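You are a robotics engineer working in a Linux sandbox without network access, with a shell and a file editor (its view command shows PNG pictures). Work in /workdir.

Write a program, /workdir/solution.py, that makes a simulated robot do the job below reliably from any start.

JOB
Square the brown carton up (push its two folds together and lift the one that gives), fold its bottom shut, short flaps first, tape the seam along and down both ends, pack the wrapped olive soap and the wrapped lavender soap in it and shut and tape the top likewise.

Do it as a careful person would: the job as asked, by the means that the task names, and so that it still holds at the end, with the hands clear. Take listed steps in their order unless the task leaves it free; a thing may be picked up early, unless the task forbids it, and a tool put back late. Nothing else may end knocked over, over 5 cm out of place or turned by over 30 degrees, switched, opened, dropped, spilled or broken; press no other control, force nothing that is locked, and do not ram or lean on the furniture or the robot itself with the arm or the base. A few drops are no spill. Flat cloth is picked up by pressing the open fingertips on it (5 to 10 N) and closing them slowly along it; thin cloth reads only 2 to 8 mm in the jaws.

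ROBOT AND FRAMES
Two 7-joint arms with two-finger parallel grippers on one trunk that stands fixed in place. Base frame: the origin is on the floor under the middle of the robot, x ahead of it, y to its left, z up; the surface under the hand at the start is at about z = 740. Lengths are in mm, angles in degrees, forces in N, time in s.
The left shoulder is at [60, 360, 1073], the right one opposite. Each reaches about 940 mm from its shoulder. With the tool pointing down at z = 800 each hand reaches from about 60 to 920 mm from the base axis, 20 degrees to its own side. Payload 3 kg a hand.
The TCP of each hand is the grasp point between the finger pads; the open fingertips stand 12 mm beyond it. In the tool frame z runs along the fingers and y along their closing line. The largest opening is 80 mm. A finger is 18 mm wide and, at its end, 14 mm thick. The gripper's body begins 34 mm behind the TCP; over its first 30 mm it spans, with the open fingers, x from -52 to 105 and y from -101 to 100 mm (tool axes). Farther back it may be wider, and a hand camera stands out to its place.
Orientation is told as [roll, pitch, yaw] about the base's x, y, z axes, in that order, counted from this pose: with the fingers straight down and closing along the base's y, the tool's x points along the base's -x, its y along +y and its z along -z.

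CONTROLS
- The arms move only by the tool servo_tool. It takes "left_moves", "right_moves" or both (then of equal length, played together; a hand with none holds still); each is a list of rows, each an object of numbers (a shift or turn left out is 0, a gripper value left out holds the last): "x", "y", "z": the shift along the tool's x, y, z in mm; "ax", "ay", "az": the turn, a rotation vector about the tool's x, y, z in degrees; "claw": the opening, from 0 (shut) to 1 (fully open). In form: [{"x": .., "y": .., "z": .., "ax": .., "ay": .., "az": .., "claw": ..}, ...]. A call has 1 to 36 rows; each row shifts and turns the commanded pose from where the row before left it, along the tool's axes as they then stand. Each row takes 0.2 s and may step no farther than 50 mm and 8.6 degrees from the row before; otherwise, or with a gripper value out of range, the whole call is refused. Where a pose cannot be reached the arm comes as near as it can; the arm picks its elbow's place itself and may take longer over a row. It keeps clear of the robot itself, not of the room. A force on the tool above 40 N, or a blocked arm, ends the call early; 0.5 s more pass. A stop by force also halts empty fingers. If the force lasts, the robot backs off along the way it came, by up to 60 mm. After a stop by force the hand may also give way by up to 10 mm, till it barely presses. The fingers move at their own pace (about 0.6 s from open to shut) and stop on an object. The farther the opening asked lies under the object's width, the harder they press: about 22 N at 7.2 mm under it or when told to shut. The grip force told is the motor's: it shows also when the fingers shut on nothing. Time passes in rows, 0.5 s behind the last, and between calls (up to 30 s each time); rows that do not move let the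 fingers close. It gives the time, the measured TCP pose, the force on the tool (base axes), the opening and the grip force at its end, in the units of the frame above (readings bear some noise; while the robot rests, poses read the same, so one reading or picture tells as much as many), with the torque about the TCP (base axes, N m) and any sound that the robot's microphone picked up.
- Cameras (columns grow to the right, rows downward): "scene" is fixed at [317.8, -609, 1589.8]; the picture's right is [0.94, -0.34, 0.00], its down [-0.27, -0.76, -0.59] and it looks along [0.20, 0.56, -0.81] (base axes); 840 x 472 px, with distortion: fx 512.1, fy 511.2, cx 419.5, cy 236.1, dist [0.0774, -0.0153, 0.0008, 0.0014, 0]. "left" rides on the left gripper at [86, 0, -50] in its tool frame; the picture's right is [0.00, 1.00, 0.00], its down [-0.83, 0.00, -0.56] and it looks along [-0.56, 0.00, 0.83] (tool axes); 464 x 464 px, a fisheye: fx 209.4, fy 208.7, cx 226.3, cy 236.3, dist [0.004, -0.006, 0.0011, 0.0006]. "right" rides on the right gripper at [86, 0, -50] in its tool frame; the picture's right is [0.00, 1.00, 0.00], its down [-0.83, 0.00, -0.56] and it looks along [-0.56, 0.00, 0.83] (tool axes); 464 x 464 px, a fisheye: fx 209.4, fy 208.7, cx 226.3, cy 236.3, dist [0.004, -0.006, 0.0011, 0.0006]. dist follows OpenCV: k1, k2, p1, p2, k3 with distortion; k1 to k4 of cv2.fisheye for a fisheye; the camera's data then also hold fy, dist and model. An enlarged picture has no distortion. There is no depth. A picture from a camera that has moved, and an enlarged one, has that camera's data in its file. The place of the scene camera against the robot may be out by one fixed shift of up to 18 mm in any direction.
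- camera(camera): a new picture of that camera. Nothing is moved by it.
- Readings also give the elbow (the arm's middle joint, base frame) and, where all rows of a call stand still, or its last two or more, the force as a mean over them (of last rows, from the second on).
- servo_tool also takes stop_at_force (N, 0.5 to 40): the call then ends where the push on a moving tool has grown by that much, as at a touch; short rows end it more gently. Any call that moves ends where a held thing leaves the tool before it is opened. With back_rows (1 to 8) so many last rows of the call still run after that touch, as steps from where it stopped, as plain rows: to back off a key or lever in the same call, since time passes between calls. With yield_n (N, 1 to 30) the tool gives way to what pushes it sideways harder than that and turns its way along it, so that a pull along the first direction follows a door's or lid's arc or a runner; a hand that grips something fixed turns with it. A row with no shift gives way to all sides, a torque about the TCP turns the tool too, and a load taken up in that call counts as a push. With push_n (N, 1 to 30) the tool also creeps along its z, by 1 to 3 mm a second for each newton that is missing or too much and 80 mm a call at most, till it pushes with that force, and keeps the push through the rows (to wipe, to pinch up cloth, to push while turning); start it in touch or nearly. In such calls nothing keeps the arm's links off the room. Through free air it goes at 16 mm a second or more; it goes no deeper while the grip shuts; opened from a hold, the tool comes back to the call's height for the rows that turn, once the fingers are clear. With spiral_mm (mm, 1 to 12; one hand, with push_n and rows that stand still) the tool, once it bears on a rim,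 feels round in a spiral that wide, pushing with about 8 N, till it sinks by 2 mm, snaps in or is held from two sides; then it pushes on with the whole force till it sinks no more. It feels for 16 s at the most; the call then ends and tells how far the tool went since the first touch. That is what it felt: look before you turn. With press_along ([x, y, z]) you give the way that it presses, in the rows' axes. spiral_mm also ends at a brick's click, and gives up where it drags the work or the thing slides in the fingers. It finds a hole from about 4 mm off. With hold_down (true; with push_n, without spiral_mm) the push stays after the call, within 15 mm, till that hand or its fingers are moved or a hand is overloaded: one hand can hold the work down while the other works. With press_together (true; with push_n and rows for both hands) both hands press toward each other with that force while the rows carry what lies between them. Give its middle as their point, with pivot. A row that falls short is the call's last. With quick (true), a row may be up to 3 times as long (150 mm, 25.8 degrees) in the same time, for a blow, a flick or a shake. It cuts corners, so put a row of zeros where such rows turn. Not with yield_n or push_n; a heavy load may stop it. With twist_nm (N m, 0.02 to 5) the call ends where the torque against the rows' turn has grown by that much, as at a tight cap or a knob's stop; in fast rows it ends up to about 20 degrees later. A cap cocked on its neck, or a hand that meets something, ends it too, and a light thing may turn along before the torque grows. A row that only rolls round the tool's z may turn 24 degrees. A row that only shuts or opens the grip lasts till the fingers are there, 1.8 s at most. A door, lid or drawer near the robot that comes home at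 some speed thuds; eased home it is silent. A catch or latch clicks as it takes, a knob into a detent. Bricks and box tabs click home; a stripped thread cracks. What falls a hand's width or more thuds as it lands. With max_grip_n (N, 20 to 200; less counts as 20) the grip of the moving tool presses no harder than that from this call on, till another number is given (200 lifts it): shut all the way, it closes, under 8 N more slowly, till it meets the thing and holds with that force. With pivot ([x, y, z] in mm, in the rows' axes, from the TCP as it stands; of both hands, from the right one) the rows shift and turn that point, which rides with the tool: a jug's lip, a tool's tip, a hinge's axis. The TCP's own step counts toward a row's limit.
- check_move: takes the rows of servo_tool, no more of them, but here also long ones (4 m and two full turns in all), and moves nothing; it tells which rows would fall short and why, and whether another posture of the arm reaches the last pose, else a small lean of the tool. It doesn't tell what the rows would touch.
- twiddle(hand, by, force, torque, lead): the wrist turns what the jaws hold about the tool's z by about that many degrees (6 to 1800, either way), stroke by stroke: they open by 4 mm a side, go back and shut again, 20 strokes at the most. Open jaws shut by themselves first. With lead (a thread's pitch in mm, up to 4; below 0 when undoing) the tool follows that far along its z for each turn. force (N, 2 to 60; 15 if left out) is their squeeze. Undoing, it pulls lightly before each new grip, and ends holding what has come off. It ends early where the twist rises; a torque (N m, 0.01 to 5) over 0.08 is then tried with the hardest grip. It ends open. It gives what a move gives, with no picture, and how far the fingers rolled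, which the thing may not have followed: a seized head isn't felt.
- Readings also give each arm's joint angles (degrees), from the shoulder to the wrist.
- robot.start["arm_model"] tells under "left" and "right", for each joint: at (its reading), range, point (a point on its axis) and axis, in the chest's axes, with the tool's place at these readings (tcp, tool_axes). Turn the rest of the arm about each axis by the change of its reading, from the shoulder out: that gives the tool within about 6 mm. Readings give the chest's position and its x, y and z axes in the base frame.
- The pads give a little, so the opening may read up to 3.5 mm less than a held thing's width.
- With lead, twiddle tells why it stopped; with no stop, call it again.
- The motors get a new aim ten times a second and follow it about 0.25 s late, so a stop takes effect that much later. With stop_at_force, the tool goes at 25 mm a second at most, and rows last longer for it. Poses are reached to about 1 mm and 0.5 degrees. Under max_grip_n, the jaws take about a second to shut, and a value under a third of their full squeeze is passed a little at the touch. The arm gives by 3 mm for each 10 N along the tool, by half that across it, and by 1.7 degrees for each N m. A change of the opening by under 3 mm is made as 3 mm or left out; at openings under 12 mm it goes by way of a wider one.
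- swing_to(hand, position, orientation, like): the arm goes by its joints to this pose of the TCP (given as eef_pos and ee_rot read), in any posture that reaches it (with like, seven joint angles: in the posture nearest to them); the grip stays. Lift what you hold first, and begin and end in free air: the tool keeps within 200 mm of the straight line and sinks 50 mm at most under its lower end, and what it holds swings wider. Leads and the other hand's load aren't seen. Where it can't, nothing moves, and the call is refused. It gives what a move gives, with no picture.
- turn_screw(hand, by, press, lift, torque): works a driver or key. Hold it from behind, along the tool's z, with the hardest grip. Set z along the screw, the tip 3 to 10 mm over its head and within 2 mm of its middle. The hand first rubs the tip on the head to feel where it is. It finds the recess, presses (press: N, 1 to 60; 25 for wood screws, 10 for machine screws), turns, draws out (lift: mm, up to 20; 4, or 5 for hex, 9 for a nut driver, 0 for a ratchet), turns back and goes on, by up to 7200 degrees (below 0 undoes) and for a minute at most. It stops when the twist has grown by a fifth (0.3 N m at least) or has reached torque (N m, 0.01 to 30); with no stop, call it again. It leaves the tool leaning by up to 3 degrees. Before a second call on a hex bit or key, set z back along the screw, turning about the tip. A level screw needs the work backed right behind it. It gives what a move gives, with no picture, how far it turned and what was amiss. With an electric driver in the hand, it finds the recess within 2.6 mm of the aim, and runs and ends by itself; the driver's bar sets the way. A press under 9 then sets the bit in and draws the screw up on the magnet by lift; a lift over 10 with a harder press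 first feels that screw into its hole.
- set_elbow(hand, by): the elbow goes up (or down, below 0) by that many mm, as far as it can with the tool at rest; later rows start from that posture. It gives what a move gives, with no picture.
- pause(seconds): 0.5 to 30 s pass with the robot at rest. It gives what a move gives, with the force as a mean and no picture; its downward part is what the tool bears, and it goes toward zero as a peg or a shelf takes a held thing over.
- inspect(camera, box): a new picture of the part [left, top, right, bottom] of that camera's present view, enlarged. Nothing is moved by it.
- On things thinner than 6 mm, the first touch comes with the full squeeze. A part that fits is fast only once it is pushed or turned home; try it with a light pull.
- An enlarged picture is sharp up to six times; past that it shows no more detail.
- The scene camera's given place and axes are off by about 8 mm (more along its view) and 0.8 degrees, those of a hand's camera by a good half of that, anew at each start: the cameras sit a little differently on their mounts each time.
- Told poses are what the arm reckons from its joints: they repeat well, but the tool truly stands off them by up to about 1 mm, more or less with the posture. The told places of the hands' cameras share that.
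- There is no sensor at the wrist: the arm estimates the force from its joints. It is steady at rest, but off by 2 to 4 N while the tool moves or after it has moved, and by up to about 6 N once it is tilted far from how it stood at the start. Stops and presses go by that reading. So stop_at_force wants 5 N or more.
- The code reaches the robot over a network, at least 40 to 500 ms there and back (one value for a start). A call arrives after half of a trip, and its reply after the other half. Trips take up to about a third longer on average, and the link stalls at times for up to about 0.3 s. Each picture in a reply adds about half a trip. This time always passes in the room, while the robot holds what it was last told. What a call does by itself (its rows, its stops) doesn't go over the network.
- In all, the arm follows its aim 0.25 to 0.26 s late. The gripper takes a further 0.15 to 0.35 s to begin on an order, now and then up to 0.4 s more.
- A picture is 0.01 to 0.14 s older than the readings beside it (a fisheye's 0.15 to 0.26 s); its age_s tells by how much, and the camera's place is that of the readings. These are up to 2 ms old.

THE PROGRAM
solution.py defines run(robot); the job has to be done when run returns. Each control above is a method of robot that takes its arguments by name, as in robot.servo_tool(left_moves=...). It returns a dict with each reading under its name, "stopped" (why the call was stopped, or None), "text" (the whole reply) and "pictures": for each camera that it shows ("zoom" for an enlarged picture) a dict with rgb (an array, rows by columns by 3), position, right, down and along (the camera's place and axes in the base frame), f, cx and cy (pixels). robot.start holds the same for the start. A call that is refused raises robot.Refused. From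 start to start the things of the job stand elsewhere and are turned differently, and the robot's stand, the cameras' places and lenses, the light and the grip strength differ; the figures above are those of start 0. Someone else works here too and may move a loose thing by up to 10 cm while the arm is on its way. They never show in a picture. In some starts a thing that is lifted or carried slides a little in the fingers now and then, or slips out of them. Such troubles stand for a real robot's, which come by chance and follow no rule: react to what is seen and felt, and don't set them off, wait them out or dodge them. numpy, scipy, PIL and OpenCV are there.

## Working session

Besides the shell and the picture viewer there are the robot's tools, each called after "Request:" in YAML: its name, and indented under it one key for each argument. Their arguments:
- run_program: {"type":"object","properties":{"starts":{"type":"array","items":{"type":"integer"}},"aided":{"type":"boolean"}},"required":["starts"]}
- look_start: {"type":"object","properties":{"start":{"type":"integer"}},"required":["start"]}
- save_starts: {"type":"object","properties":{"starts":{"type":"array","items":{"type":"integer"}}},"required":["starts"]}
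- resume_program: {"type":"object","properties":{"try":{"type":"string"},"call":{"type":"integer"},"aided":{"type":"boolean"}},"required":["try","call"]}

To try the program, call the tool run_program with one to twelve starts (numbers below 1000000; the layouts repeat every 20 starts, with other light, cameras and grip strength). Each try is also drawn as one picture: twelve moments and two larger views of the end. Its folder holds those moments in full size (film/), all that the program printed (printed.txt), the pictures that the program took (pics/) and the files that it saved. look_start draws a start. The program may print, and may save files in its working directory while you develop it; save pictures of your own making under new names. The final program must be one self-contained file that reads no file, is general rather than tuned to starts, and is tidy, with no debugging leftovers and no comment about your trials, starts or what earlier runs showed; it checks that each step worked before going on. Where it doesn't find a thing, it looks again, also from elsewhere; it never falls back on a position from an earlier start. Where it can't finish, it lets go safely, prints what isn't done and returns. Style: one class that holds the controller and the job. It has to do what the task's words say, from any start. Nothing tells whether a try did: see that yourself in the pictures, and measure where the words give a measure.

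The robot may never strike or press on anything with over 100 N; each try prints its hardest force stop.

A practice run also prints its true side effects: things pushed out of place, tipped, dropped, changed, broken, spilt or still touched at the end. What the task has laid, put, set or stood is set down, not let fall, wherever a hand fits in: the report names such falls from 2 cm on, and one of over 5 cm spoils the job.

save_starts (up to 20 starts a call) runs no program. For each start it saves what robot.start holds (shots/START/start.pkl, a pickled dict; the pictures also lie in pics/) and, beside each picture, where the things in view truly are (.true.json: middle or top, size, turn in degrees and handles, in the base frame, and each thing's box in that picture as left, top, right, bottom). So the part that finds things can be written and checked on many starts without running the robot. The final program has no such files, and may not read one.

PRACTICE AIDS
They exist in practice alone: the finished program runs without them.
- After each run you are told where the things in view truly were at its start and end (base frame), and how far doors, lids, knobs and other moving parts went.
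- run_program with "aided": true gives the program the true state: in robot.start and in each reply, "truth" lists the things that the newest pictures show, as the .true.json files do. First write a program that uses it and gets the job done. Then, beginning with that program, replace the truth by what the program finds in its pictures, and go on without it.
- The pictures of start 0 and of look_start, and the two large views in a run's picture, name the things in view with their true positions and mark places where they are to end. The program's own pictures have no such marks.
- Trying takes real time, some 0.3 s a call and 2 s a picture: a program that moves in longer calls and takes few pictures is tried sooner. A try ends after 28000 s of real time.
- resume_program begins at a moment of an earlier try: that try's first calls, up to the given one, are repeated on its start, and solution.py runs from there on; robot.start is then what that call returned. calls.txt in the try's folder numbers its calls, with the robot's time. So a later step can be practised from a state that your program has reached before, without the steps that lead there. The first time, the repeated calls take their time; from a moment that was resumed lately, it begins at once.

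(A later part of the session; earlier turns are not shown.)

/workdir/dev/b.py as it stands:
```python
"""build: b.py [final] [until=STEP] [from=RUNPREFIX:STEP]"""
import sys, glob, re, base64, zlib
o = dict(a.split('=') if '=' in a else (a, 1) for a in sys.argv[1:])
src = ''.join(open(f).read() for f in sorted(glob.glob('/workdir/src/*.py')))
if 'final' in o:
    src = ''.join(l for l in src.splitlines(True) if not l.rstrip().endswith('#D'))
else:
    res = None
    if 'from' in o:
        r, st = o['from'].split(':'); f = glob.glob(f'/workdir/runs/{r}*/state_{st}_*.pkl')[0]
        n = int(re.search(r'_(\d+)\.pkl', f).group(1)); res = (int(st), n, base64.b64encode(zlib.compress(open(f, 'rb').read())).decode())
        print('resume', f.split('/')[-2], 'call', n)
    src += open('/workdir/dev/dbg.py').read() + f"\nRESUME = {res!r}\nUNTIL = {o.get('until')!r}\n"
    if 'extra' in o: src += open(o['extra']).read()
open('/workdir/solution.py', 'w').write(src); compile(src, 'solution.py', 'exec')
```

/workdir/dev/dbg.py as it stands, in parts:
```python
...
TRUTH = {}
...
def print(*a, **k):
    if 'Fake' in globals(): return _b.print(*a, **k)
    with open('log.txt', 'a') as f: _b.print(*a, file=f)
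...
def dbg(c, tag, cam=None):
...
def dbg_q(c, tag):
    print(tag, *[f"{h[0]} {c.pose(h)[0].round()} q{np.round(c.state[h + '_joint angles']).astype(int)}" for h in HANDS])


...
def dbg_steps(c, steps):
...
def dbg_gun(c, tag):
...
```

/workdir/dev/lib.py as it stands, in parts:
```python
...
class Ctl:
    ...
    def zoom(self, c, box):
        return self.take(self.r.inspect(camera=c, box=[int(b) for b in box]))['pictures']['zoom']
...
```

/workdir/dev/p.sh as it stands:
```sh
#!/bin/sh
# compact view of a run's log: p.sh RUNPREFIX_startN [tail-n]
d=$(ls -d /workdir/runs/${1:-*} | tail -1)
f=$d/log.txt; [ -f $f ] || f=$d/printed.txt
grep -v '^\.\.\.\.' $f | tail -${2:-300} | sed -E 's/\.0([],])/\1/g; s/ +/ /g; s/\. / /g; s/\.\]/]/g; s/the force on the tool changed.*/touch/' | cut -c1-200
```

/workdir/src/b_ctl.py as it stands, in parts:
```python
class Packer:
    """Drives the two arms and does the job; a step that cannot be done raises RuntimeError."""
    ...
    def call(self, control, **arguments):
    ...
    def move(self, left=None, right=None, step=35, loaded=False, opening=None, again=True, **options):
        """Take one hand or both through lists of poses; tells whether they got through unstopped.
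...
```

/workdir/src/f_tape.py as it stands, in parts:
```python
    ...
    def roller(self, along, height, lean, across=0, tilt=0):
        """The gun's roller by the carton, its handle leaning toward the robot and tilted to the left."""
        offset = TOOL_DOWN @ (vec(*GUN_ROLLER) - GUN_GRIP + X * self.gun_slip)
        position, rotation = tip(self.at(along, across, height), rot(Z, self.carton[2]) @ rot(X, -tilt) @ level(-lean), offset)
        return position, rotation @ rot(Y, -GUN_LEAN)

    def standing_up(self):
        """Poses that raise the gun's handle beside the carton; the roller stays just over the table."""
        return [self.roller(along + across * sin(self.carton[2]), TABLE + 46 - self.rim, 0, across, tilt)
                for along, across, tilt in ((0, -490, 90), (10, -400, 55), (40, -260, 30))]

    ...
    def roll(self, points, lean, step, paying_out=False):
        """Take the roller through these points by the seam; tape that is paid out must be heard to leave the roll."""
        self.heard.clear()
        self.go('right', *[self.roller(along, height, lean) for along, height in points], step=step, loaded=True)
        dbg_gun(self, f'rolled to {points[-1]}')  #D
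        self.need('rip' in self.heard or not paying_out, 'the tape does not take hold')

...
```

```bash
cd /workdir; grep -E 'standing|spot|^gun|^olive|^laven|^flat|^tube' runs/056_start36/log.txt | cut -c1-110| head -24; sed -n '/^14[5-9] /p;/^15[0-9] /p;/^16[0-5] /p' runs/056_start36/q.txt | cut -c1-150; ls runs/056_start36/film
```

```text
flat [ 650.3 -190.6  325.6]
olive [491.6  59.5 -48.4  40. ] err None
lavender [ 746.4  210.8 -145.7   40. ] err None
gun [ 641.4 -536.8    8.7] err None
spot [560. 110.   7.] leaflet None
lavender [ 745.9  212.  -148.9   40. ] None
lavender [ 805.7  174.9 -150.5   40. ] None
lavender [683.5 361.6  -0.2  40. ] None
olive [491.2  59.1 -48.7  40. ] None
olive [485.5 440.6  -0.3  40. ] None
flat [ 651.3 -190.4  325.5]
flat [559.5  34.  270.4]
tube [558.7  95.6 270.5  83.5] 0.94 None None
[107] standing [545.8  87.8 -88.8   0.1   1.7] 0.92 
[119] standing [543.9 110.3   6.7   3.2  15.3] 0.94 
[128] standing [544.4 111.5   8.8 -40.2   0.9] 0.9 
[137] standing [543.9 111.9   9.5 -40.1   1.8] 0.91 
[145] standing [546.7 113.1   9.9  40.7   3.1] 0.88 
gun [ 640.1 -535.1    9.1] None
gun [ 741.  -522.     8.4] None
gun [ 642.9 -536.4    8.6] None
[190] standing [501.8 107.6   5.8  54.5   2.9] 0.95 
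[203] standing [559.  110.6   6.6  53.8   3.3] 0.92 
gun [ 642.7 -536.5    8.7] None
146 servo 279.5 l [543, 272, 1138] [7, -13, -2, 124, 16, 68, -90] 0 r [544, -248, 1137] [4, -12, 3, 124, 17, 68, -89] 0
147 swing 283.6 l [462, 98, 1069] [34, -13, 0, 135, -5, 55, 46] 0 r [544, -248, 1137] [4, -12, 3, 124, 17, 68, -88] 0
148 servo 285.3 l [461, 98, 1000] [33, -8, 1, 140, -5, 44, 47] 58 r [544, -248, 1137] [4, -12, 3, 124, 17, 68, -89] 0
149 servo 287.8 l [463, 98, 936] [32, -1, 1, 143, -6, 34, 48] 57 r [544, -248, 1137] [4, -12, 3, 124, 17, 68, -88] 0
150 servo 289.6 l [463, 98, 932] [32, 0, 1, 143, -6, 33, 48] 57 r [544, -248, 1137] [4, -12, 3, 124, 17, 68, -88] 0
151 swing 292.1 l [463, 97, 932] [32, 0, 1, 143, -6, 33, 48] 57 r [710, -526, 960] [-7, 37, -7, 80, -1, 78, -22] 0
154 servo 295.3 l [463, 98, 932] [32, 0, 1, 143, -6, 33, 48] 57 r [603, -558, 840] [-26, 24, 8, 130, 25, 13, -52] 56
155 servo 299.0 l [463, 97, 932] [32, 0, 1, 143, -6, 33, 48] 57 r [602, -559, 770] [-29, 34, 10, 127, 26, 5, -56] 56
156 servo 300.9 l [463, 97, 932] [32, 0, 1, 143, -6, 33, 48] 57 r [603, -559, 770] [-29, 34, 11, 127, 26, 5, -56] 22
157 servo 308.4 l [463, 98, 932] [32, 0, 1, 143, -6, 33, 48] 57 r [551, -199, 790] [79, 45, -53, 128, 37, 33, 81] 22
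158 servo 311.4 l [463, 98, 932] [32, 0, 1, 143, -6, 33, 48] 57 r [606, -52, 946] [54, 26, -38, 112, 70, 63, 56] 22
159 servo 315.9 l [463, 98, 932] [32, 0, 1, 143, -6, 33, 48] 58 r [723, 139, 1029] [36, 53, -17, 63, 93, 75, 70] 22
160 servo 323.8 l [463, 98, 932] [32, 0, 1, 143, -6, 33, 48] 58 r [691, 133, 1114] [39, 40, -20, 73, 91, 75, 71] 23
161 servo 325.2 l [463, 98, 932] [32, 0, 1, 143, -6, 33, 48] 58 r [684, 131, 1118] [40, 38, -20, 76, 91, 74, 70] 23
162 servo 327.9 l [462, 99, 1052] [32, -12, 2, 136, -4, 52, 46] 58 r [683, 131, 1119] [40, 38, -20, 76, 90, 75, 72] 22
163 servo 328.7 l [462, 99, 1060] [32, -13, 2, 136, -4, 53, 46] 58 r [683, 131, 1120] [40, 38, -20, 76, 90, 75, 72] 22
164 swing 330.8 l [450, 380, 1100] [-3, -29, 0, 143, 0, 66, -3] 58 r [684, 131, 1120] [40, 38, -20, 75, 90, 75, 72] 22
165 servo 338.1 l [450, 380, 1100] [-3, -29, 0, 143, 0, 66, -3] 58 r [551, -200, 789] [73, 40, -47, 129, 26, 30, 89] 22
00_0s.png
01_40s.png
02_66s.png
03_104s.png
04_155s.png
05_200s.png
06_280s.png
07_345s.png
08_480s.png
09_669s.png
10_742s.png
11_847s.png
```

```bash
cd /workdir; cat > tmp/x_35.py <<'E'


def _w(c):
    dbg_steps(c, []); c.gun_slip = 1.9
    dbg_gun(c, 'begin'); dbg(c, 'c', 'right')
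    a, b, d = c.roller(-165, -35, 20), c.roller(-140, -45, 10, -130, 15), c.standing_up()[-1]
    c.move(right=[a, b, d], step=25, again=False)
    dbg_gun(c, 'after'); dbg(c, 'c', 'right'); dbg_q(c, 'q')
    c.call('inspect', camera='scene', box=[150, 60, 550, 360])
    c.call('camera', camera='left')
Packer.work = _w
E
python3 dev/b.py from=056_start35:4 extra=tmp/x_35.py
```

```text
resume 056_start35 call 144
```

Request:
resume_program:
  try: "056_start35"
  call: 174
  aided: true

```text
start 35: the program ran to its end; ended at 410 s after 7 calls; force stops 0; side effects: parcel back bottom is still touched; parcel front bottom is still touched; parcel gun is still touched; picture: runs/057_start35/film.png
truly, at the start (base frame, mm): wrapped olive soap middle [453.0, 1.0, 760.0], turned 64.0 degrees; brown carton inside top [440.0, -230.0, 818.0], turned -100.0 degrees; wrapped lavender soap middle [626.0, 79.0, 760.0], turned 110.0 degrees; brown carton back wall middle [457.0, -386.0, 751.0], turned to 178.0 degrees (shut 90.0, open 0.0); brown carton back bottom flap middle [369.0, -370.0, 751.0], turned to 0.0 degrees (shut 90.0, open 0.0); brown carton right wall middle [450.0, -421.0, 744.0], turned to 2.0 degrees (shut 90.0, open 0.0); brown carton back top flap middle [544.0, -402.0, 751.0], turned to 0.0 degrees (shut 90.0, open 0.0); brown carton right bottom flap middle [367.0, -405.0, 744.0], turned to -0.0 degrees (shut 90.0, open 0.0); brown carton right top flap middle [534.0, -436.0, 744.0], turned to -0.0 degrees (shut 90.0, open 0.0); brown carton left wall middle [490.0, -204.0, 748.0], turned to 2.0 degrees (shut 90.0, open 0.0); brown carton front bottom flap middle [397.0, -222.0, 742.0], turned to 0.0 degrees (shut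 90.0, open 0.0); brown carton front top flap middle [571.0, -255.0, 742.0], turned to 0.0 degrees (shut 90.0, open 0.0); brown carton left bottom flap middle [407.0, -189.0, 748.0], turned to 0.0 degrees (shut 90.0, open 0.0); brown carton left top flap middle [574.0, -219.0, 748.0], turned to 0.0 degrees (shut 90.0, open 0.0); red tape gun middle [589.0, -586.0, 769.0], turned 10.0 degrees
truly, at the end (base frame, mm): brown carton middle [528.0, 58.0, 866.0], turned 17.0 degrees; wrapped olive soap middle [626.0, 380.0, 760.0], turned -180.0 degrees; brown carton inside top [505.0, 132.0, 911.0], turned 17.0 degrees; wrapped lavender soap middle [732.0, 280.0, 760.0], turned -180.0 degrees; brown carton right bottom flap middle [578.0, 156.0, 913.0], turned to 90.0 degrees (shut 90.0, open 0.0); red tape gun middle [440.0, 28.0, 1013.0], turned -130.0 degrees; brown carton right wall middle [615.0, 166.0, 866.0], turned to 87.4 degrees (shut 90.0, open 0.0); brown carton front bottom flap middle [517.0, 95.0, 917.0], turned to 90.3 degrees (shut 90.0, open 0.0); brown carton back bottom flap middle [500.0, 170.0, 917.0], turned to 90.3 degrees (shut 90.0, open 0.0); brown carton back wall middle [489.0, 207.0, 866.0], turned to 92.6 degrees (shut 90.0, open 0.0); brown carton right top flap middle [615.0, 166.0, 781.0], turned to -0.0 degrees (shut 90.0, open 0.0); brown carton left bottom flap middle [439.0, 109.0, 913.0], turned to 90.0 degrees (shut 90.0, open 0.0); brown carton front top flap middle [528.0, 59.0, 778.0], turned to 0.8 degrees (shut 90.0, open 0.0); brown carton left wall middle [402.0, 100.0, 866.0], turned to 87.4 degrees (shut 90.0, open 0.0); brown carton left top flap middle [402.0, 100.0, 781.0], turned to 0.0 degrees (shut 90.0, open 0.0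); leaflet middle [856.0, -130.0, 873.0], turned -84.0 degrees
truly, parts that move: brown carton back wall turns from 90 (shut) to 0 (open) degrees: 178 at the start, 45.1 to 178 on the way, 92.6 at the end; brown carton back bottom flap turns from 90 (shut) to 0 (open) degrees: 0 at the start, -82.4 to 90.3 on the way, 90.3 at the end; brown carton right wall turns from 90 (shut) to 0 (open) degrees: 2 at the start, 2 to 134.9 on the way, 87.4 at the end; brown carton back top flap turns from 90 (shut) to 0 (open) degrees: 0 at the start, -0.4 to 2 on the way, 1.6 at the end; brown carton right bottom flap turns from 90 (shut) to 0 (open) degrees: -0 at the start, -0 to 168.8 on the way, 90 at the end; brown carton right top flap turns from 90 (shut) to 0 (open) degrees: -0 at the start, -0 to -0 on the way, -0 at the end; brown carton left wall turns from 90 (shut) to 0 (open) degrees: 2 at the start, 2 to 134.9 on the way, 87.4 at the end; brown carton front bottom flap turns from 90 (shut) to 0 (open) degrees: 0 at the start, -82 to 90.3 on the way, 90.3 at the end
```

```bash
cd /workdir; sh dev/p.sh 057_start35; cat runs/057_start35/q.txt; ls runs/057_start35/pics | tail -12 | tr '\n' ' '
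```

```text
[145] begin true [-155.9 17.9 -51.4] in-hand [-0.8 -3.5 16.9] turn -0.7 pitch -1.3 FR [-2 -1 -4] FL [-4 0 18] w 22.1 
[145|403s] c C None yNone tNone W87 b:90,90,90,90 t:0,-0,2,1 FL [-4 0 18] FR [-2 -1 -4]
 STOP 147 stopped in row 13 (right hand): the held thing left the tool; the commanded FL [-2 4 18] FR [-1 -3 4]
[148] after true [-177.7 -68 -23.8] in-hand [ 86.5 -79.2 96.3] turn -25.8 pitch 21.4 FR [-1 -3 4] FL [-2 4 18] w 0.0 
[148|408s] c C [528, 58, 866] y17.0 t90 W87 b:90,90,90,90 t:0,-0,1,2 FL [-2 4 18] FR [-1 -3 4]
q l [587 149 932] q[ 26 17 -6 116 8 54 29] r [ 460 -11 1030] q[ 52 -3 -22 136 70 52 52]
147 servo 407.9 l [587, 149, 932] [26, 17, -6, 116, 8, 54, 29] 58 r [460, -11, 1030] [52, -3, -22, 136, 70, 52, 52] 0
216_right.json 216_right.png 217_right.json 217_right.png 219_right.json 219_right.png 220_right.json 220_right.png 221_zoom.json 221_zoom.png 222_left.json 222_left.png 
```

```bash
cd /workdir; python3 -c "
import cv2,numpy as np
d='runs/057_start35/pics/'
a=cv2.imread(d+'216_right.png'); b=cv2.imread(d+'221_zoom.png'); c=cv2.imread(d+'222_left.png')
b=cv2.resize(b,(int(b.shape[1]*464/b.shape[0]),464))
cv2.imwrite('tmp/a.jpg',np.hstack([a,b,c]))"
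```

```text
(no output)
```

View /workdir/tmp/a.jpg

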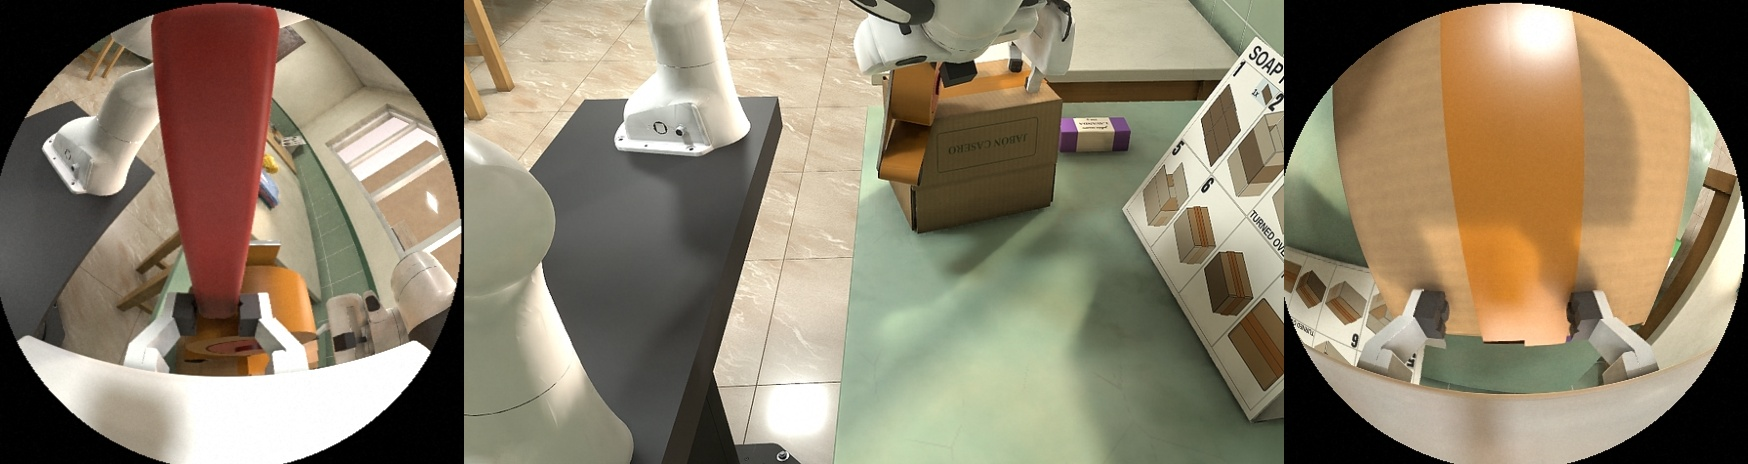

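```bash
cd /workdir
python3 - <<'E'
exec(open('/workdir/dev/off.py').read())
import os
ims=[]
for run in ('055_start11','055_start6','054_start6','055_start9'):
    fs=sorted(glob.glob(f'runs/{run}/pics/*_right.png'))
    out=[]
    for f in fs:
        im=cv2.imread(f).astype(np.float32)+2
        red=(np.log(im[...,2]/im[...,1])>0.6)&(np.log(im[...,0]/im[...,1])>-0.35)
        n=red[40:200].sum()
        if n>9000: out.append((f,n))
    print(run,len(out),[n for f,n in out][:30])
    if out: ims.append(cv2.imread(out[0][0]))
cv2.imwrite('tmp/a.jpg',np.hstack(ims)[::2,::2])
E
```

```text
055_start11 19 [np.int64(29152), np.int64(31580), np.int64(32975), np.int64(33404), np.int64(33138), np.int64(32545), np.int64(31210), np.int64(30699), np.int64(30364), np.int64(29336), np.int64(29133), np.int64(27888), np.int64(33478), np.int64(32619), np.int64(33236), np.int64(33187), np.int64(27144), np.int64(30930), np.int64(30528)]
055_start6 9 [np.int64(23145), np.int64(17103), np.int64(22623), np.int64(21514), np.int64(30771), np.int64(30418), np.int64(16900), np.int64(30154), np.int64(30519)]
054_start6 8 [np.int64(24158), np.int64(15070), np.int64(27042), np.int64(28617), np.int64(29027), np.int64(28780), np.int64(29677), np.int64(29489)]
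055_start9 19 [np.int64(26143), np.int64(24477), np.int64(23741), np.int64(24920), np.int64(25337), np.int64(31393), np.int64(27542), np.int64(32552), np.int64(30394), np.int64(31954), np.int64(22626), np.int64(25075), np.int64(25092), np.int64(24028), np.int64(24710), np.int64(32568), np.int64(25085), np.int64(31738), np.int64(31704)]
```

View /workdir/tmp/a.jpg

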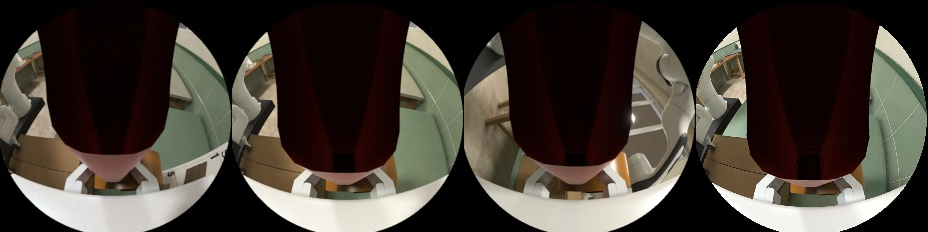

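```bash
cd /workdir; cat > tmp/x_36.py <<'E'


def _w(c):
    dbg_steps(c, [])
    def box(tag):
        TRUTH.clear(); c.call('camera', camera='scene'); T = TRUTH
        print(tag, {k[13:] or 'C': (v['centre'], v.get('tilt')) for k, v in T.items() if k in ('brown carton', 'brown carton left wall', 'brown carton right wall')})
        c.call('inspect', camera='scene', box=[200, 40, 560, 300])
    dbg_gun(c, 'begin'); box('b')
    for pts in (((130, -68), (112, -68)), ((108.5, -37),), ((105, -6),), ((113, 20), (104, 20))):
        c.roll(pts, 0, 3.5); box('b')
Packer.work = _w
E
python3 dev/b.py from=056_start36:4 extra=tmp/x_36.py
```

```text
resume 056_start36 call 145
```

Request:
resume_program:
  try: "056_start36"
  call: 159
  aided: true

```text
start 36: the program crashed; ended at 322 s after 4 calls; force stops 0; side effects: parcel back bottom is still touched; parcel front bottom is still touched; parcel gun is still touched; picture: runs/058_start36/film.png
truly, at the start (base frame, mm): brown carton middle [588.0, -148.0, 742.0], turned -34.0 degrees; wrapped olive soap middle [490.0, 58.0, 760.0], turned 132.0 degrees; brown carton inside top [563.0, -185.0, 818.0], turned -34.0 degrees; wrapped lavender soap middle [744.0, 211.0, 760.0], turned 32.0 degrees; brown carton left bottom flap middle [511.0, -199.0, 748.0], turned to 0.0 degrees (shut 90.0, open 0.0); brown carton front bottom flap middle [538.0, -222.0, 742.0], turned to 0.0 degrees (shut 90.0, open 0.0); brown carton left wall middle [559.0, -129.0, 748.0], turned to 2.0 degrees (shut 90.0, open 0.0); brown carton left top flap middle [606.0, -58.0, 748.0], turned to 0.0 degrees (shut 90.0, open 0.0); brown carton back bottom flap middle [662.0, -306.0, 751.0], turned to 0.0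 degrees (shut 90.0, open 0.0); brown carton front top flap middle [638.0, -75.0, 742.0], turned to 0.0 degrees (shut 90.0, open 0.0); brown carton back wall middle [712.0, -232.0, 751.0], turned to 178.0 degrees (shut 90.0, open 0.0); brown carton right bottom flap middle [693.0, -322.0, 744.0], turned to -0.0 degrees (shut 90.0, open 0.0); brown carton back top flap middle [762.0, -159.0, 751.0], turned to 0.0 degrees (shut 90.0, open 0.0)
truly, at the end (base frame, mm): brown carton middle [551.0, 50.0, 866.0], turned 14.0 degrees; wrapped olive soap middle [485.0, 440.0, 760.0], turned -180.0 degrees; brown carton inside top [532.0, 124.0, 911.0], turned 14.0 degrees; wrapped lavender soap middle [681.0, 361.0, 760.0], turned -180.0 degrees; brown carton left bottom flap middle [461.0, 107.0, 913.0], turned to 90.3 degrees (shut 90.0, open 0.0); brown carton left wall middle [424.0, 97.0, 866.0], turned to 90.0 degrees (shut 90.0, open 0.0); brown carton front bottom flap middle [542.0, 87.0, 917.0], turned to 90.3 degrees (shut 90.0, open 0.0); red tape gun middle [671.0, 173.0, 939.0], turned 103.0 degrees; brown carton back bottom flap middle [522.0, 162.0, 917.0], turned to 90.3 degrees (shut 90.0, open 0.0); brown carton right bottom flap middle [604.0, 143.0, 913.0], turned to 90.3 degrees (shut 90.0, open 0.0); brown carton right wall middle [641.0, 152.0, 866.0], turned to 90.0 degrees (shut 90.0, open 0.0); brown carton back wall middle [513.0, 199.0, 866.0], turned to 90.0 degrees (shut 90.0, open 0.0); brown carton left top flap middle [424.0, 97.0, 781.0], turned to 0.3 degrees (shut 90.0, open 0.0); brown carton front top flap middle [551.0, 51.0, 778.0], turned to 1.2 degrees (shut 90.0, open 0.0); brown carton back top flap middle [513.0, 198.0, 778.0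], turned to 1.0 degrees (shut 90.0, open 0.0); brown carton right top flap middle [640.0, 152.0, 782.0], turned to 1.1 degrees (shut 90.0, open 0.0)
truly, parts that move: brown carton left bottom flap turns from 90 (shut) to 0 (open) degrees: 0 at the start, 0 to 166.7 on the way, 90.3 at the end; brown carton front bottom flap turns from 90 (shut) to 0 (open) degrees: 0 at the start, -80.9 to 90.3 on the way, 90.3 at the end; brown carton left wall turns from 90 (shut) to 0 (open) degrees: 2 at the start, 2 to 134.9 on the way, 90 at the end; brown carton left top flap turns from 90 (shut) to 0 (open) degrees: 0 at the start, 0 to 0.4 on the way, 0.3 at the end; brown carton back bottom flap turns from 90 (shut) to 0 (open) degrees: 0 at the start, -81.8 to 90.3 on the way, 90.3 at the end; brown carton front top flap turns from 90 (shut) to 0 (open) degrees: 0 at the start, 0 to 2 on the way, 1.2 at the end; brown carton back wall turns from 90 (shut) to 0 (open) degrees: 178 at the start, 45.1 to 178 on the way, 90 at the end; brown carton right bottom flap turns from 90 (shut) to 0 (open) degrees: -0 at the start, -0 to 169.4 on the way, 90.3 at the end
Traceback (most recent call last):
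  File "solution.py", line 1296, in run
    Packer(robot).work()
    ~~~~~~~~~~~~~~~~~~^^
  File "solution.py", line 1430, in _w
    c.roll(pts, 0, 3.5); box('b')
    ~~~~~~^^^^^^^^^^^^^
  File "solution.py", line 1089, in roll
    self.go('right', *[self.roller(along, height, lean) for along, height in points], step=step, loaded=True)
    ~~~~~~~^^^^^^^^^^^^^^^^^^^^^^^^^^^^^^^^^^^^^^^^^^^^^^^^^^^^^^^^^^^^^^^^^^^^^^^^^^^^^^^^^^^^^^^^^^^^^^^^^^
  File "solution.py", line 319, in go
    self.need(self.move(**{hand: way}, **options), f'the {hand} hand does not get through')
    ~~~~~~~~~^^^^^^^^^^^^^^^^^^^^^^^^^^^^^^^^^^^^^^^^^^^^^^^^^^^^^^^^^^^^^^^^^^^^^^^^^^^^^^
  File "solution.py", line 361, in need
    raise RuntimeError(trouble)
RuntimeError: the right hand does not get through
```

```bash
cd /workdir; sh dev/p.sh 058_start36; ls runs/058_start36/pics | tail -8 | tr '\n' ' '; python3 - <<'E'
import cv2,numpy as np,glob
d='/workdir/runs/058_start36/pics/'
a=cv2.imread(sorted(glob.glob(d+'*right.png'))[-1]); b=cv2.imread(sorted(glob.glob(d+'*zoom.png'))[-1])
b=cv2.resize(b,(int(b.shape[1]*464/b.shape[0]),464))
cv2.imwrite('/workdir/tmp/a.jpg',np.hstack([a,b]))
E
```

```text
[146] begin true [146.7 2.1 -68.7] in-hand [0.4 2 2.2] turn 0.7 pitch 0.5 FR [-2 -0 -1] FL [-2 -0 17] w 21.8 
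b {'C': ([555, 43, 866], 90), 'left wall': ([436, 103, 866], None), 'right wall': ([657, 136, 866], None)}
 >> 149 right hand out of reach, approached as far as the arm can: row 23 (row 23: joint 7 at its end (1 is at the shoulder); short by 3.0 mm and 3.0 degrees)
195_right.json 195_right.png 196_scene.json 196_scene.png 197_zoom.json 197_zoom.png 
```

View /workdir/tmp/a.jpg

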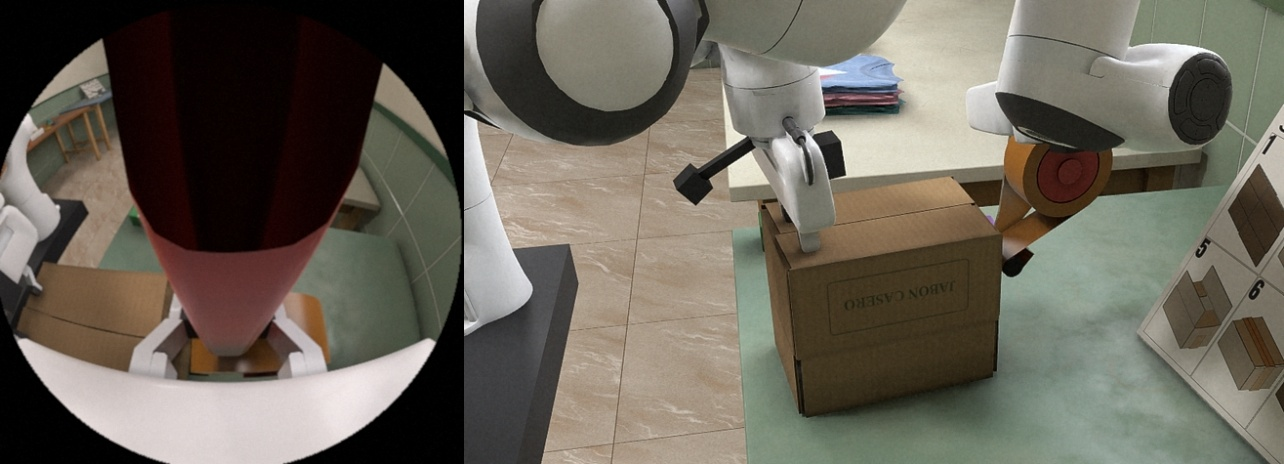

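```bash
cd /workdir; sed -i "s/    dbg_steps(c, \[\])$/    dbg_steps(c, []); c.aim = {h: c.pose(h) for h in HANDS}; c.aim['right'] = c.roller(145, -68, 0)/" tmp/x_36.py; python3 dev/b.py from=056_start36:4 extra=tmp/x_36.py
```

```text
resume 056_start36 call 145
```

Request:
resume_program:
  try: "056_start36"
  call: 159
  aided: true

```text
start 36: the program ran to its end; ended at 332 s after 19 calls; force stops 0; side effects: parcel back bottom is still touched; parcel front bottom is still touched; parcel gun is still touched; picture: runs/059_start36/film.png
truly, at the start (base frame, mm): brown carton middle [588.0, -148.0, 742.0], turned -34.0 degrees; wrapped olive soap middle [490.0, 58.0, 760.0], turned 132.0 degrees; brown carton inside top [563.0, -185.0, 818.0], turned -34.0 degrees; wrapped lavender soap middle [744.0, 211.0, 760.0], turned 32.0 degrees; brown carton left bottom flap middle [511.0, -199.0, 748.0], turned to 0.0 degrees (shut 90.0, open 0.0); brown carton front bottom flap middle [538.0, -222.0, 742.0], turned to 0.0 degrees (shut 90.0, open 0.0); brown carton left wall middle [559.0, -129.0, 748.0], turned to 2.0 degrees (shut 90.0, open 0.0); brown carton left top flap middle [606.0, -58.0, 748.0], turned to 0.0 degrees (shut 90.0, open 0.0); brown carton back bottom flap middle [662.0, -306.0, 751.0], turned to 0.0 degrees (shut 90.0, open 0.0); brown carton front top flap middle [638.0, -75.0, 742.0], turned to 0.0 degrees (shut 90.0, open 0.0); brown carton back wall middle [712.0, -232.0, 751.0], turned to 178.0 degrees (shut 90.0, open 0.0); brown carton right bottom flap middle [693.0, -322.0, 744.0], turned to -0.0 degrees (shut 90.0, open 0.0); brown carton back top flap middle [762.0, -159.0, 751.0], turned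 to 0.0 degrees (shut 90.0, open 0.0)
truly, at the end (base frame, mm): brown carton middle [555.0, 43.0, 866.0], turned 9.0 degrees; wrapped olive soap middle [485.0, 440.0, 760.0], turned -180.0 degrees; brown carton inside top [543.0, 119.0, 911.0], turned 9.0 degrees; wrapped lavender soap middle [681.0, 361.0, 760.0], turned -180.0 degrees; brown carton left bottom flap middle [474.0, 107.0, 913.0], turned to 90.0 degrees (shut 90.0, open 0.0); red tape gun middle [700.0, 136.0, 1077.0], turned -93.0 degrees; brown carton left wall middle [436.0, 102.0, 866.0], turned to 87.4 degrees (shut 90.0, open 0.0); brown carton front bottom flap middle [549.0, 81.0, 917.0], turned to 90.3 degrees (shut 90.0, open 0.0); brown carton back bottom flap middle [544.0, 158.0, 917.0], turned to 90.3 degrees (shut 90.0, open 0.0); brown carton back wall middle [538.0, 196.0, 866.0], turned to 92.5 degrees (shut 90.0, open 0.0); brown carton left top flap middle [436.0, 102.0, 781.0], turned to 0.3 degrees (shut 90.0, open 0.0); brown carton right bottom flap middle [619.0, 132.0, 913.0], turned to 90.0 degrees (shut 90.0, open 0.0); brown carton front top flap middle [555.0, 44.0, 778.0], turned to 1.5 degrees (shut 90.0, open 0.0); brown carton right wall middle [657.0, 137.0, 866.0], turned to 87.4 degrees (shut 90.0, open 0.0); brown carton right top flap middle [657.0, 136.0, 782.0], turned to -0.0 degrees (shut 90.0, open 0.0)
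truly, parts that move: brown carton left bottom flap turns from 90 (shut) to 0 (open) degrees: 0 at the start, 0 to 90 on the way, 90 at the end; brown carton front bottom flap turns from 90 (shut) to 0 (open) degrees: 0 at the start, 0 to 90.3 on the way, 90.3 at the end; brown carton left wall turns from 90 (shut) to 0 (open) degrees: 2 at the start, 2 to 87.5 on the way, 87.4 at the end; brown carton left top flap turns from 90 (shut) to 0 (open) degrees: 0 at the start, 0 to 0.3 on the way, 0.3 at the end; brown carton back bottom flap turns from 90 (shut) to 0 (open) degrees: 0 at the start, 0 to 90.3 on the way, 90.3 at the end; brown carton front top flap turns from 90 (shut) to 0 (open) degrees: 0 at the start, 0 to 1.5 on the way, 1.5 at the end; brown carton back wall turns from 90 (shut) to 0 (open) degrees: 178 at the start, 92.5 to 178 on the way, 92.5 at the end; brown carton right bottom flap turns from 90 (shut) to 0 (open) degrees: -0 at the start, -0 to 90 on the way, 90 at the end
```

```bash
cd /workdir; sh dev/p.sh 059_start36; sed -n '157,162p' runs/056_start36/calls.txt; sed -n '157,162p' runs/059_start36/calls.txt; grep -n 'rolled to (104, 20)' runs/056_*/log.txt | sed -E 's/ +/ /g; s/\. / /g' | cut -c6-120
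```

```text
[146] begin true [146.7 2.1 -68.7] in-hand [0.4 2 2.2] turn 0.7 pitch 0.5 FR [-2 -0 -1] FL [-2 -0 17] w 21.8 
b {'C': ([555, 43, 866], 90), 'left wall': ([436, 103, 866], None), 'right wall': ([657, 136, 866], None)}
[150] rolled to (112, -68) true [127.6 2.4 -69.6] in-hand [-0.9 7.7 3 ] turn 2.5 pitch 0.7 FR [ 7 3 -0] FL [-2 -1 17] w 22.6 
b {'C': ([555, 43, 866], 90), 'left wall': ([436, 102, 866], None), 'right wall': ([657, 136, 866], None)}
[154] rolled to (108.5, -37) true [127 -1.2 -39.3] in-hand [-1.9 11.2 0.6] turn 3.6 pitch -0.1 FR [ 4 0 -4] FL [-2 -0 17] w 22.9 r
b {'C': ([555, 43, 866], 90), 'left wall': ([436, 102, 866], None), 'right wall': ([657, 136, 866], None)}
[158] rolled to (105, -6) true [127.9 -3.9 -9.1] in-hand [-2.4 15.7 -2.1] turn 4.9 pitch -0.9 FR [ 6 1 -3] FL [-3 -1 18] w 23.1 rr
b {'C': ([555, 43, 867], 90), 'left wall': ([436, 102, 866], None), 'right wall': ([657, 137, 867], None)}
[162] rolled to (104, 20) true [105.7 -0.4 18.3] in-hand [-1.5 1.8 0.7] turn 0.6 pitch -0.0 FR [-1 1 -0] FL [-2 -0 17] w 21.8 
b {'C': ([555, 43, 866], 90), 'left wall': ([436, 102, 866], None), 'right wall': ([657, 137, 866], None)}
157 308.4 s servo_tool
158 311.4 s servo_tool
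159 315.9 s servo_tool
160 323.8 s servo_tool
161 325.2 s servo_tool
162 327.9 s servo_tool
157 308.4 s servo_tool
158 311.4 s servo_tool
159 315.9 s servo_tool
160 316.1 s camera
161 316.3 s camera
162 316.6 s inspect
056_start21/log.txt:67:[181] rolled to (104, 20) FR [-3 -3 -5.] FL [-2 -0 17.] w 22.0 
056_start21/log.txt:78:[213] rolled to (104, 20) FR [-3 -3 -6.] FL [-2 -0 17.] w 22.0 r
056_start21/log.txt:101:[273] rolled to (104, 20) FR [-4 -4 -6.] FL [-4 2 18.] w 22.0 
056_start21/log.txt:112:[305] rolled to (104, 20) FR [-4 -2 -6.] FL [-3 1 18.] w 22.0 
056_start21/log.txt:123:[337] rolled to (104, 20) FR [-6 -4 -6.] FL [-4 1 17.] w 22.0 r
056_start21/log.txt:146:[397] rolled to (104, 20) FR [-5 -2 -7.] FL [-5 1 17.] w 22.0 r
056_start21/log.txt:169:[457] rolled to (104, 20) FR [-4 -2 -6.] FL [-2 1 18.] w 22.0 rrr
056_start21/log.txt:218:[590] rolled to (104, 20) FR [-5 -2 -8.] FL [-1 3 18.] w 22.0 r
056_start23/log.txt:52:[149] rolled to (104, 20) FR [-3 -0 -3.] FL [-2 -1 18.] w 21.9 rr
056_start23/log.txt:104:[285] rolled to (104, 20) FR [-2 -1 -2.] FL [-2 -1 18.] w 21.9 rr
056_start32/log.txt:53:[150] rolled to (104, 20) FR [ 2 -3 -3.] FL [-3 -2 18.] w 21.9 
056_start32/log.txt:64:[182] rolled to (104, 20) FR [ 0 -3 -3.] FL [-5 -2 18.] w 21.9 rrr
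056_start32/log.txt:117:[329] rolled to (104, 20) FR [-0 -2 -3.] FL [-3 -3 17.] w 21.9 rrr
056_start35/log.txt:55:[160] rolled to (104, 20) FR [-2 -0 -5.] FL [-2 2 17.] w 21.8 rr
056_start36/log.txt:56:[161] rolled to (104, 20) FR [ 4 -1 -2.] FL [-3 -0 18.] w 22.6 
056_start36/log.txt:76:[219] rolled to (104, 20) FR [ 0 1 -1.] FL [-2 -1 18.] w 21.8 rr
056_start36/log.txt:126:[353] rolled to (104, 20) FR [ 2 -1 -1.] FL [-1 1 17.] w 21.8 rrr
056_start38/log.txt:66:[200] rolled to (104, 20) FR [-3 3 -2.] FL [-4 -1 18.] w 21.9 rr
056_start38/log.txt:131:[396] rolled to (104, 20) FR [-3 3 -4.] FL [-4 0 17.] w 21.9 rrr
```

```bash
cd /workdir; python3 - <<'E'
s=open('tmp/x_36.py').read()
s=s.replace("for pts in (((130, -68), (112, -68)), ((108.5, -37),), ((105, -6),), ((113, 20), (104, 20))):","for pts in (((130, -68), (112, -68), (105, -6), (113, 20), (104, 20)),):").replace("    dbg_gun(c, 'begin'); box('b')\n","")
open('tmp/x_36.py','w').write(s)
E
python3 dev/b.py from=056_start36:4 extra=tmp/x_36.py
```

```text
resume 056_start36 call 145
```

Request:
resume_program:
  try: "056_start36"
  call: 159
  aided: true

```text
start 36: the program ran to its end; ended at 327 s after 5 calls; force stops 0; side effects: parcel back bottom is still touched; parcel front bottom is still touched; parcel gun is still touched; picture: runs/060_start36/film.png
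truly, at the start (base frame, mm): brown carton middle [588.0, -148.0, 742.0], turned -34.0 degrees; wrapped olive soap middle [490.0, 58.0, 760.0], turned 132.0 degrees; brown carton inside top [563.0, -185.0, 818.0], turned -34.0 degrees; wrapped lavender soap middle [744.0, 211.0, 760.0], turned 32.0 degrees; brown carton left bottom flap middle [511.0, -199.0, 748.0], turned to 0.0 degrees (shut 90.0, open 0.0); brown carton front bottom flap middle [538.0, -222.0, 742.0], turned to 0.0 degrees (shut 90.0, open 0.0); brown carton left wall middle [559.0, -129.0, 748.0], turned to 2.0 degrees (shut 90.0, open 0.0); brown carton left top flap middle [606.0, -58.0, 748.0], turned to 0.0 degrees (shut 90.0, open 0.0); brown carton back bottom flap middle [662.0, -306.0, 751.0], turned to 0.0 degrees (shut 90.0, open 0.0); brown carton front top flap middle [638.0, -75.0, 742.0], turned to 0.0 degrees (shut 90.0, open 0.0); brown carton back wall middle [712.0, -232.0, 751.0], turned to 178.0 degrees (shut 90.0, open 0.0); brown carton right bottom flap middle [693.0, -322.0, 744.0], turned to -0.0 degrees (shut 90.0, open 0.0); brown carton back top flap middle [762.0, -159.0, 751.0], turned to 0.0 degrees (shut 90.0, open 0.0)
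truly, at the end (base frame, mm): brown carton middle [555.0, 43.0, 866.0], turned 9.0 degrees; wrapped olive soap middle [485.0, 440.0, 760.0], turned -180.0 degrees; brown carton inside top [543.0, 119.0, 911.0], turned 9.0 degrees; wrapped lavender soap middle [681.0, 361.0, 760.0], turned -180.0 degrees; brown carton left bottom flap middle [474.0, 107.0, 913.0], turned to 90.0 degrees (shut 90.0, open 0.0); red tape gun middle [700.0, 136.0, 1078.0], turned 131.0 degrees; brown carton left wall middle [436.0, 102.0, 866.0], turned to 87.5 degrees (shut 90.0, open 0.0); brown carton front bottom flap middle [549.0, 81.0, 917.0], turned to 90.3 degrees (shut 90.0, open 0.0); brown carton back bottom flap middle [544.0, 158.0, 917.0], turned to 90.3 degrees (shut 90.0, open 0.0); brown carton back wall middle [538.0, 196.0, 866.0], turned to 92.5 degrees (shut 90.0, open 0.0); brown carton left top flap middle [436.0, 102.0, 781.0], turned to 0.3 degrees (shut 90.0, open 0.0); brown carton right bottom flap middle [619.0, 132.0, 913.0], turned to 90.0 degrees (shut 90.0, open 0.0); brown carton front top flap middle [555.0, 44.0, 778.0], turned to 1.5 degrees (shut 90.0, open 0.0); brown carton right wall middle [657.0, 137.0, 866.0], turned to 87.5 degrees (shut 90.0, open 0.0); brown carton right top flap middle [657.0, 136.0, 782.0], turned to -0.0 degrees (shut 90.0, open 0.0)
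truly, parts that move: brown carton left bottom flap turns from 90 (shut) to 0 (open) degrees: 0 at the start, 0 to 90 on the way, 90 at the end; brown carton front bottom flap turns from 90 (shut) to 0 (open) degrees: 0 at the start, 0 to 90.3 on the way, 90.3 at the end; brown carton left wall turns from 90 (shut) to 0 (open) degrees: 2 at the start, 2 to 87.5 on the way, 87.5 at the end; brown carton left top flap turns from 90 (shut) to 0 (open) degrees: 0 at the start, 0 to 0.3 on the way, 0.3 at the end; brown carton back bottom flap turns from 90 (shut) to 0 (open) degrees: 0 at the start, 0 to 90.3 on the way, 90.3 at the end; brown carton front top flap turns from 90 (shut) to 0 (open) degrees: 0 at the start, 0 to 1.5 on the way, 1.5 at the end; brown carton back wall turns from 90 (shut) to 0 (open) degrees: 178 at the start, 92.5 to 178 on the way, 92.5 at the end; brown carton right bottom flap turns from 90 (shut) to 0 (open) degrees: -0 at the start, -0 to 90 on the way, 90 at the end
```

```bash
cd /workdir; sh dev/p.sh 060_start36
```

```text
[148] rolled to (104, 20) true [105.7 -0.4 19.3] in-hand [-1.4 1.9 1 ] turn 0.6 pitch -0.0 FR [ 1 -0 -2] FL [-3 -0 18] w 21.8 rr
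b {'C': ([555, 43, 866], 90), 'left wall': ([436, 102, 866], None), 'right wall': ([657, 137, 866], None)}
```

```bash
cd /workdir; python3 - <<'E'
import cv2,numpy as np,glob
ims=[]
for r in ('049_start12','049_start6','049_start7','048_start13','048_start6','050_start14'):
    fs=sorted(glob.glob(f'/workdir/runs/{r}/film/*.png'))
    ims.append(cv2.imread(fs[-1])[20:380])
cv2.imwrite('/workdir/tmp/a.jpg',np.vstack([np.hstack(ims[:3]),np.hstack(ims[3:])]))
E
```

```text
(no output)
```

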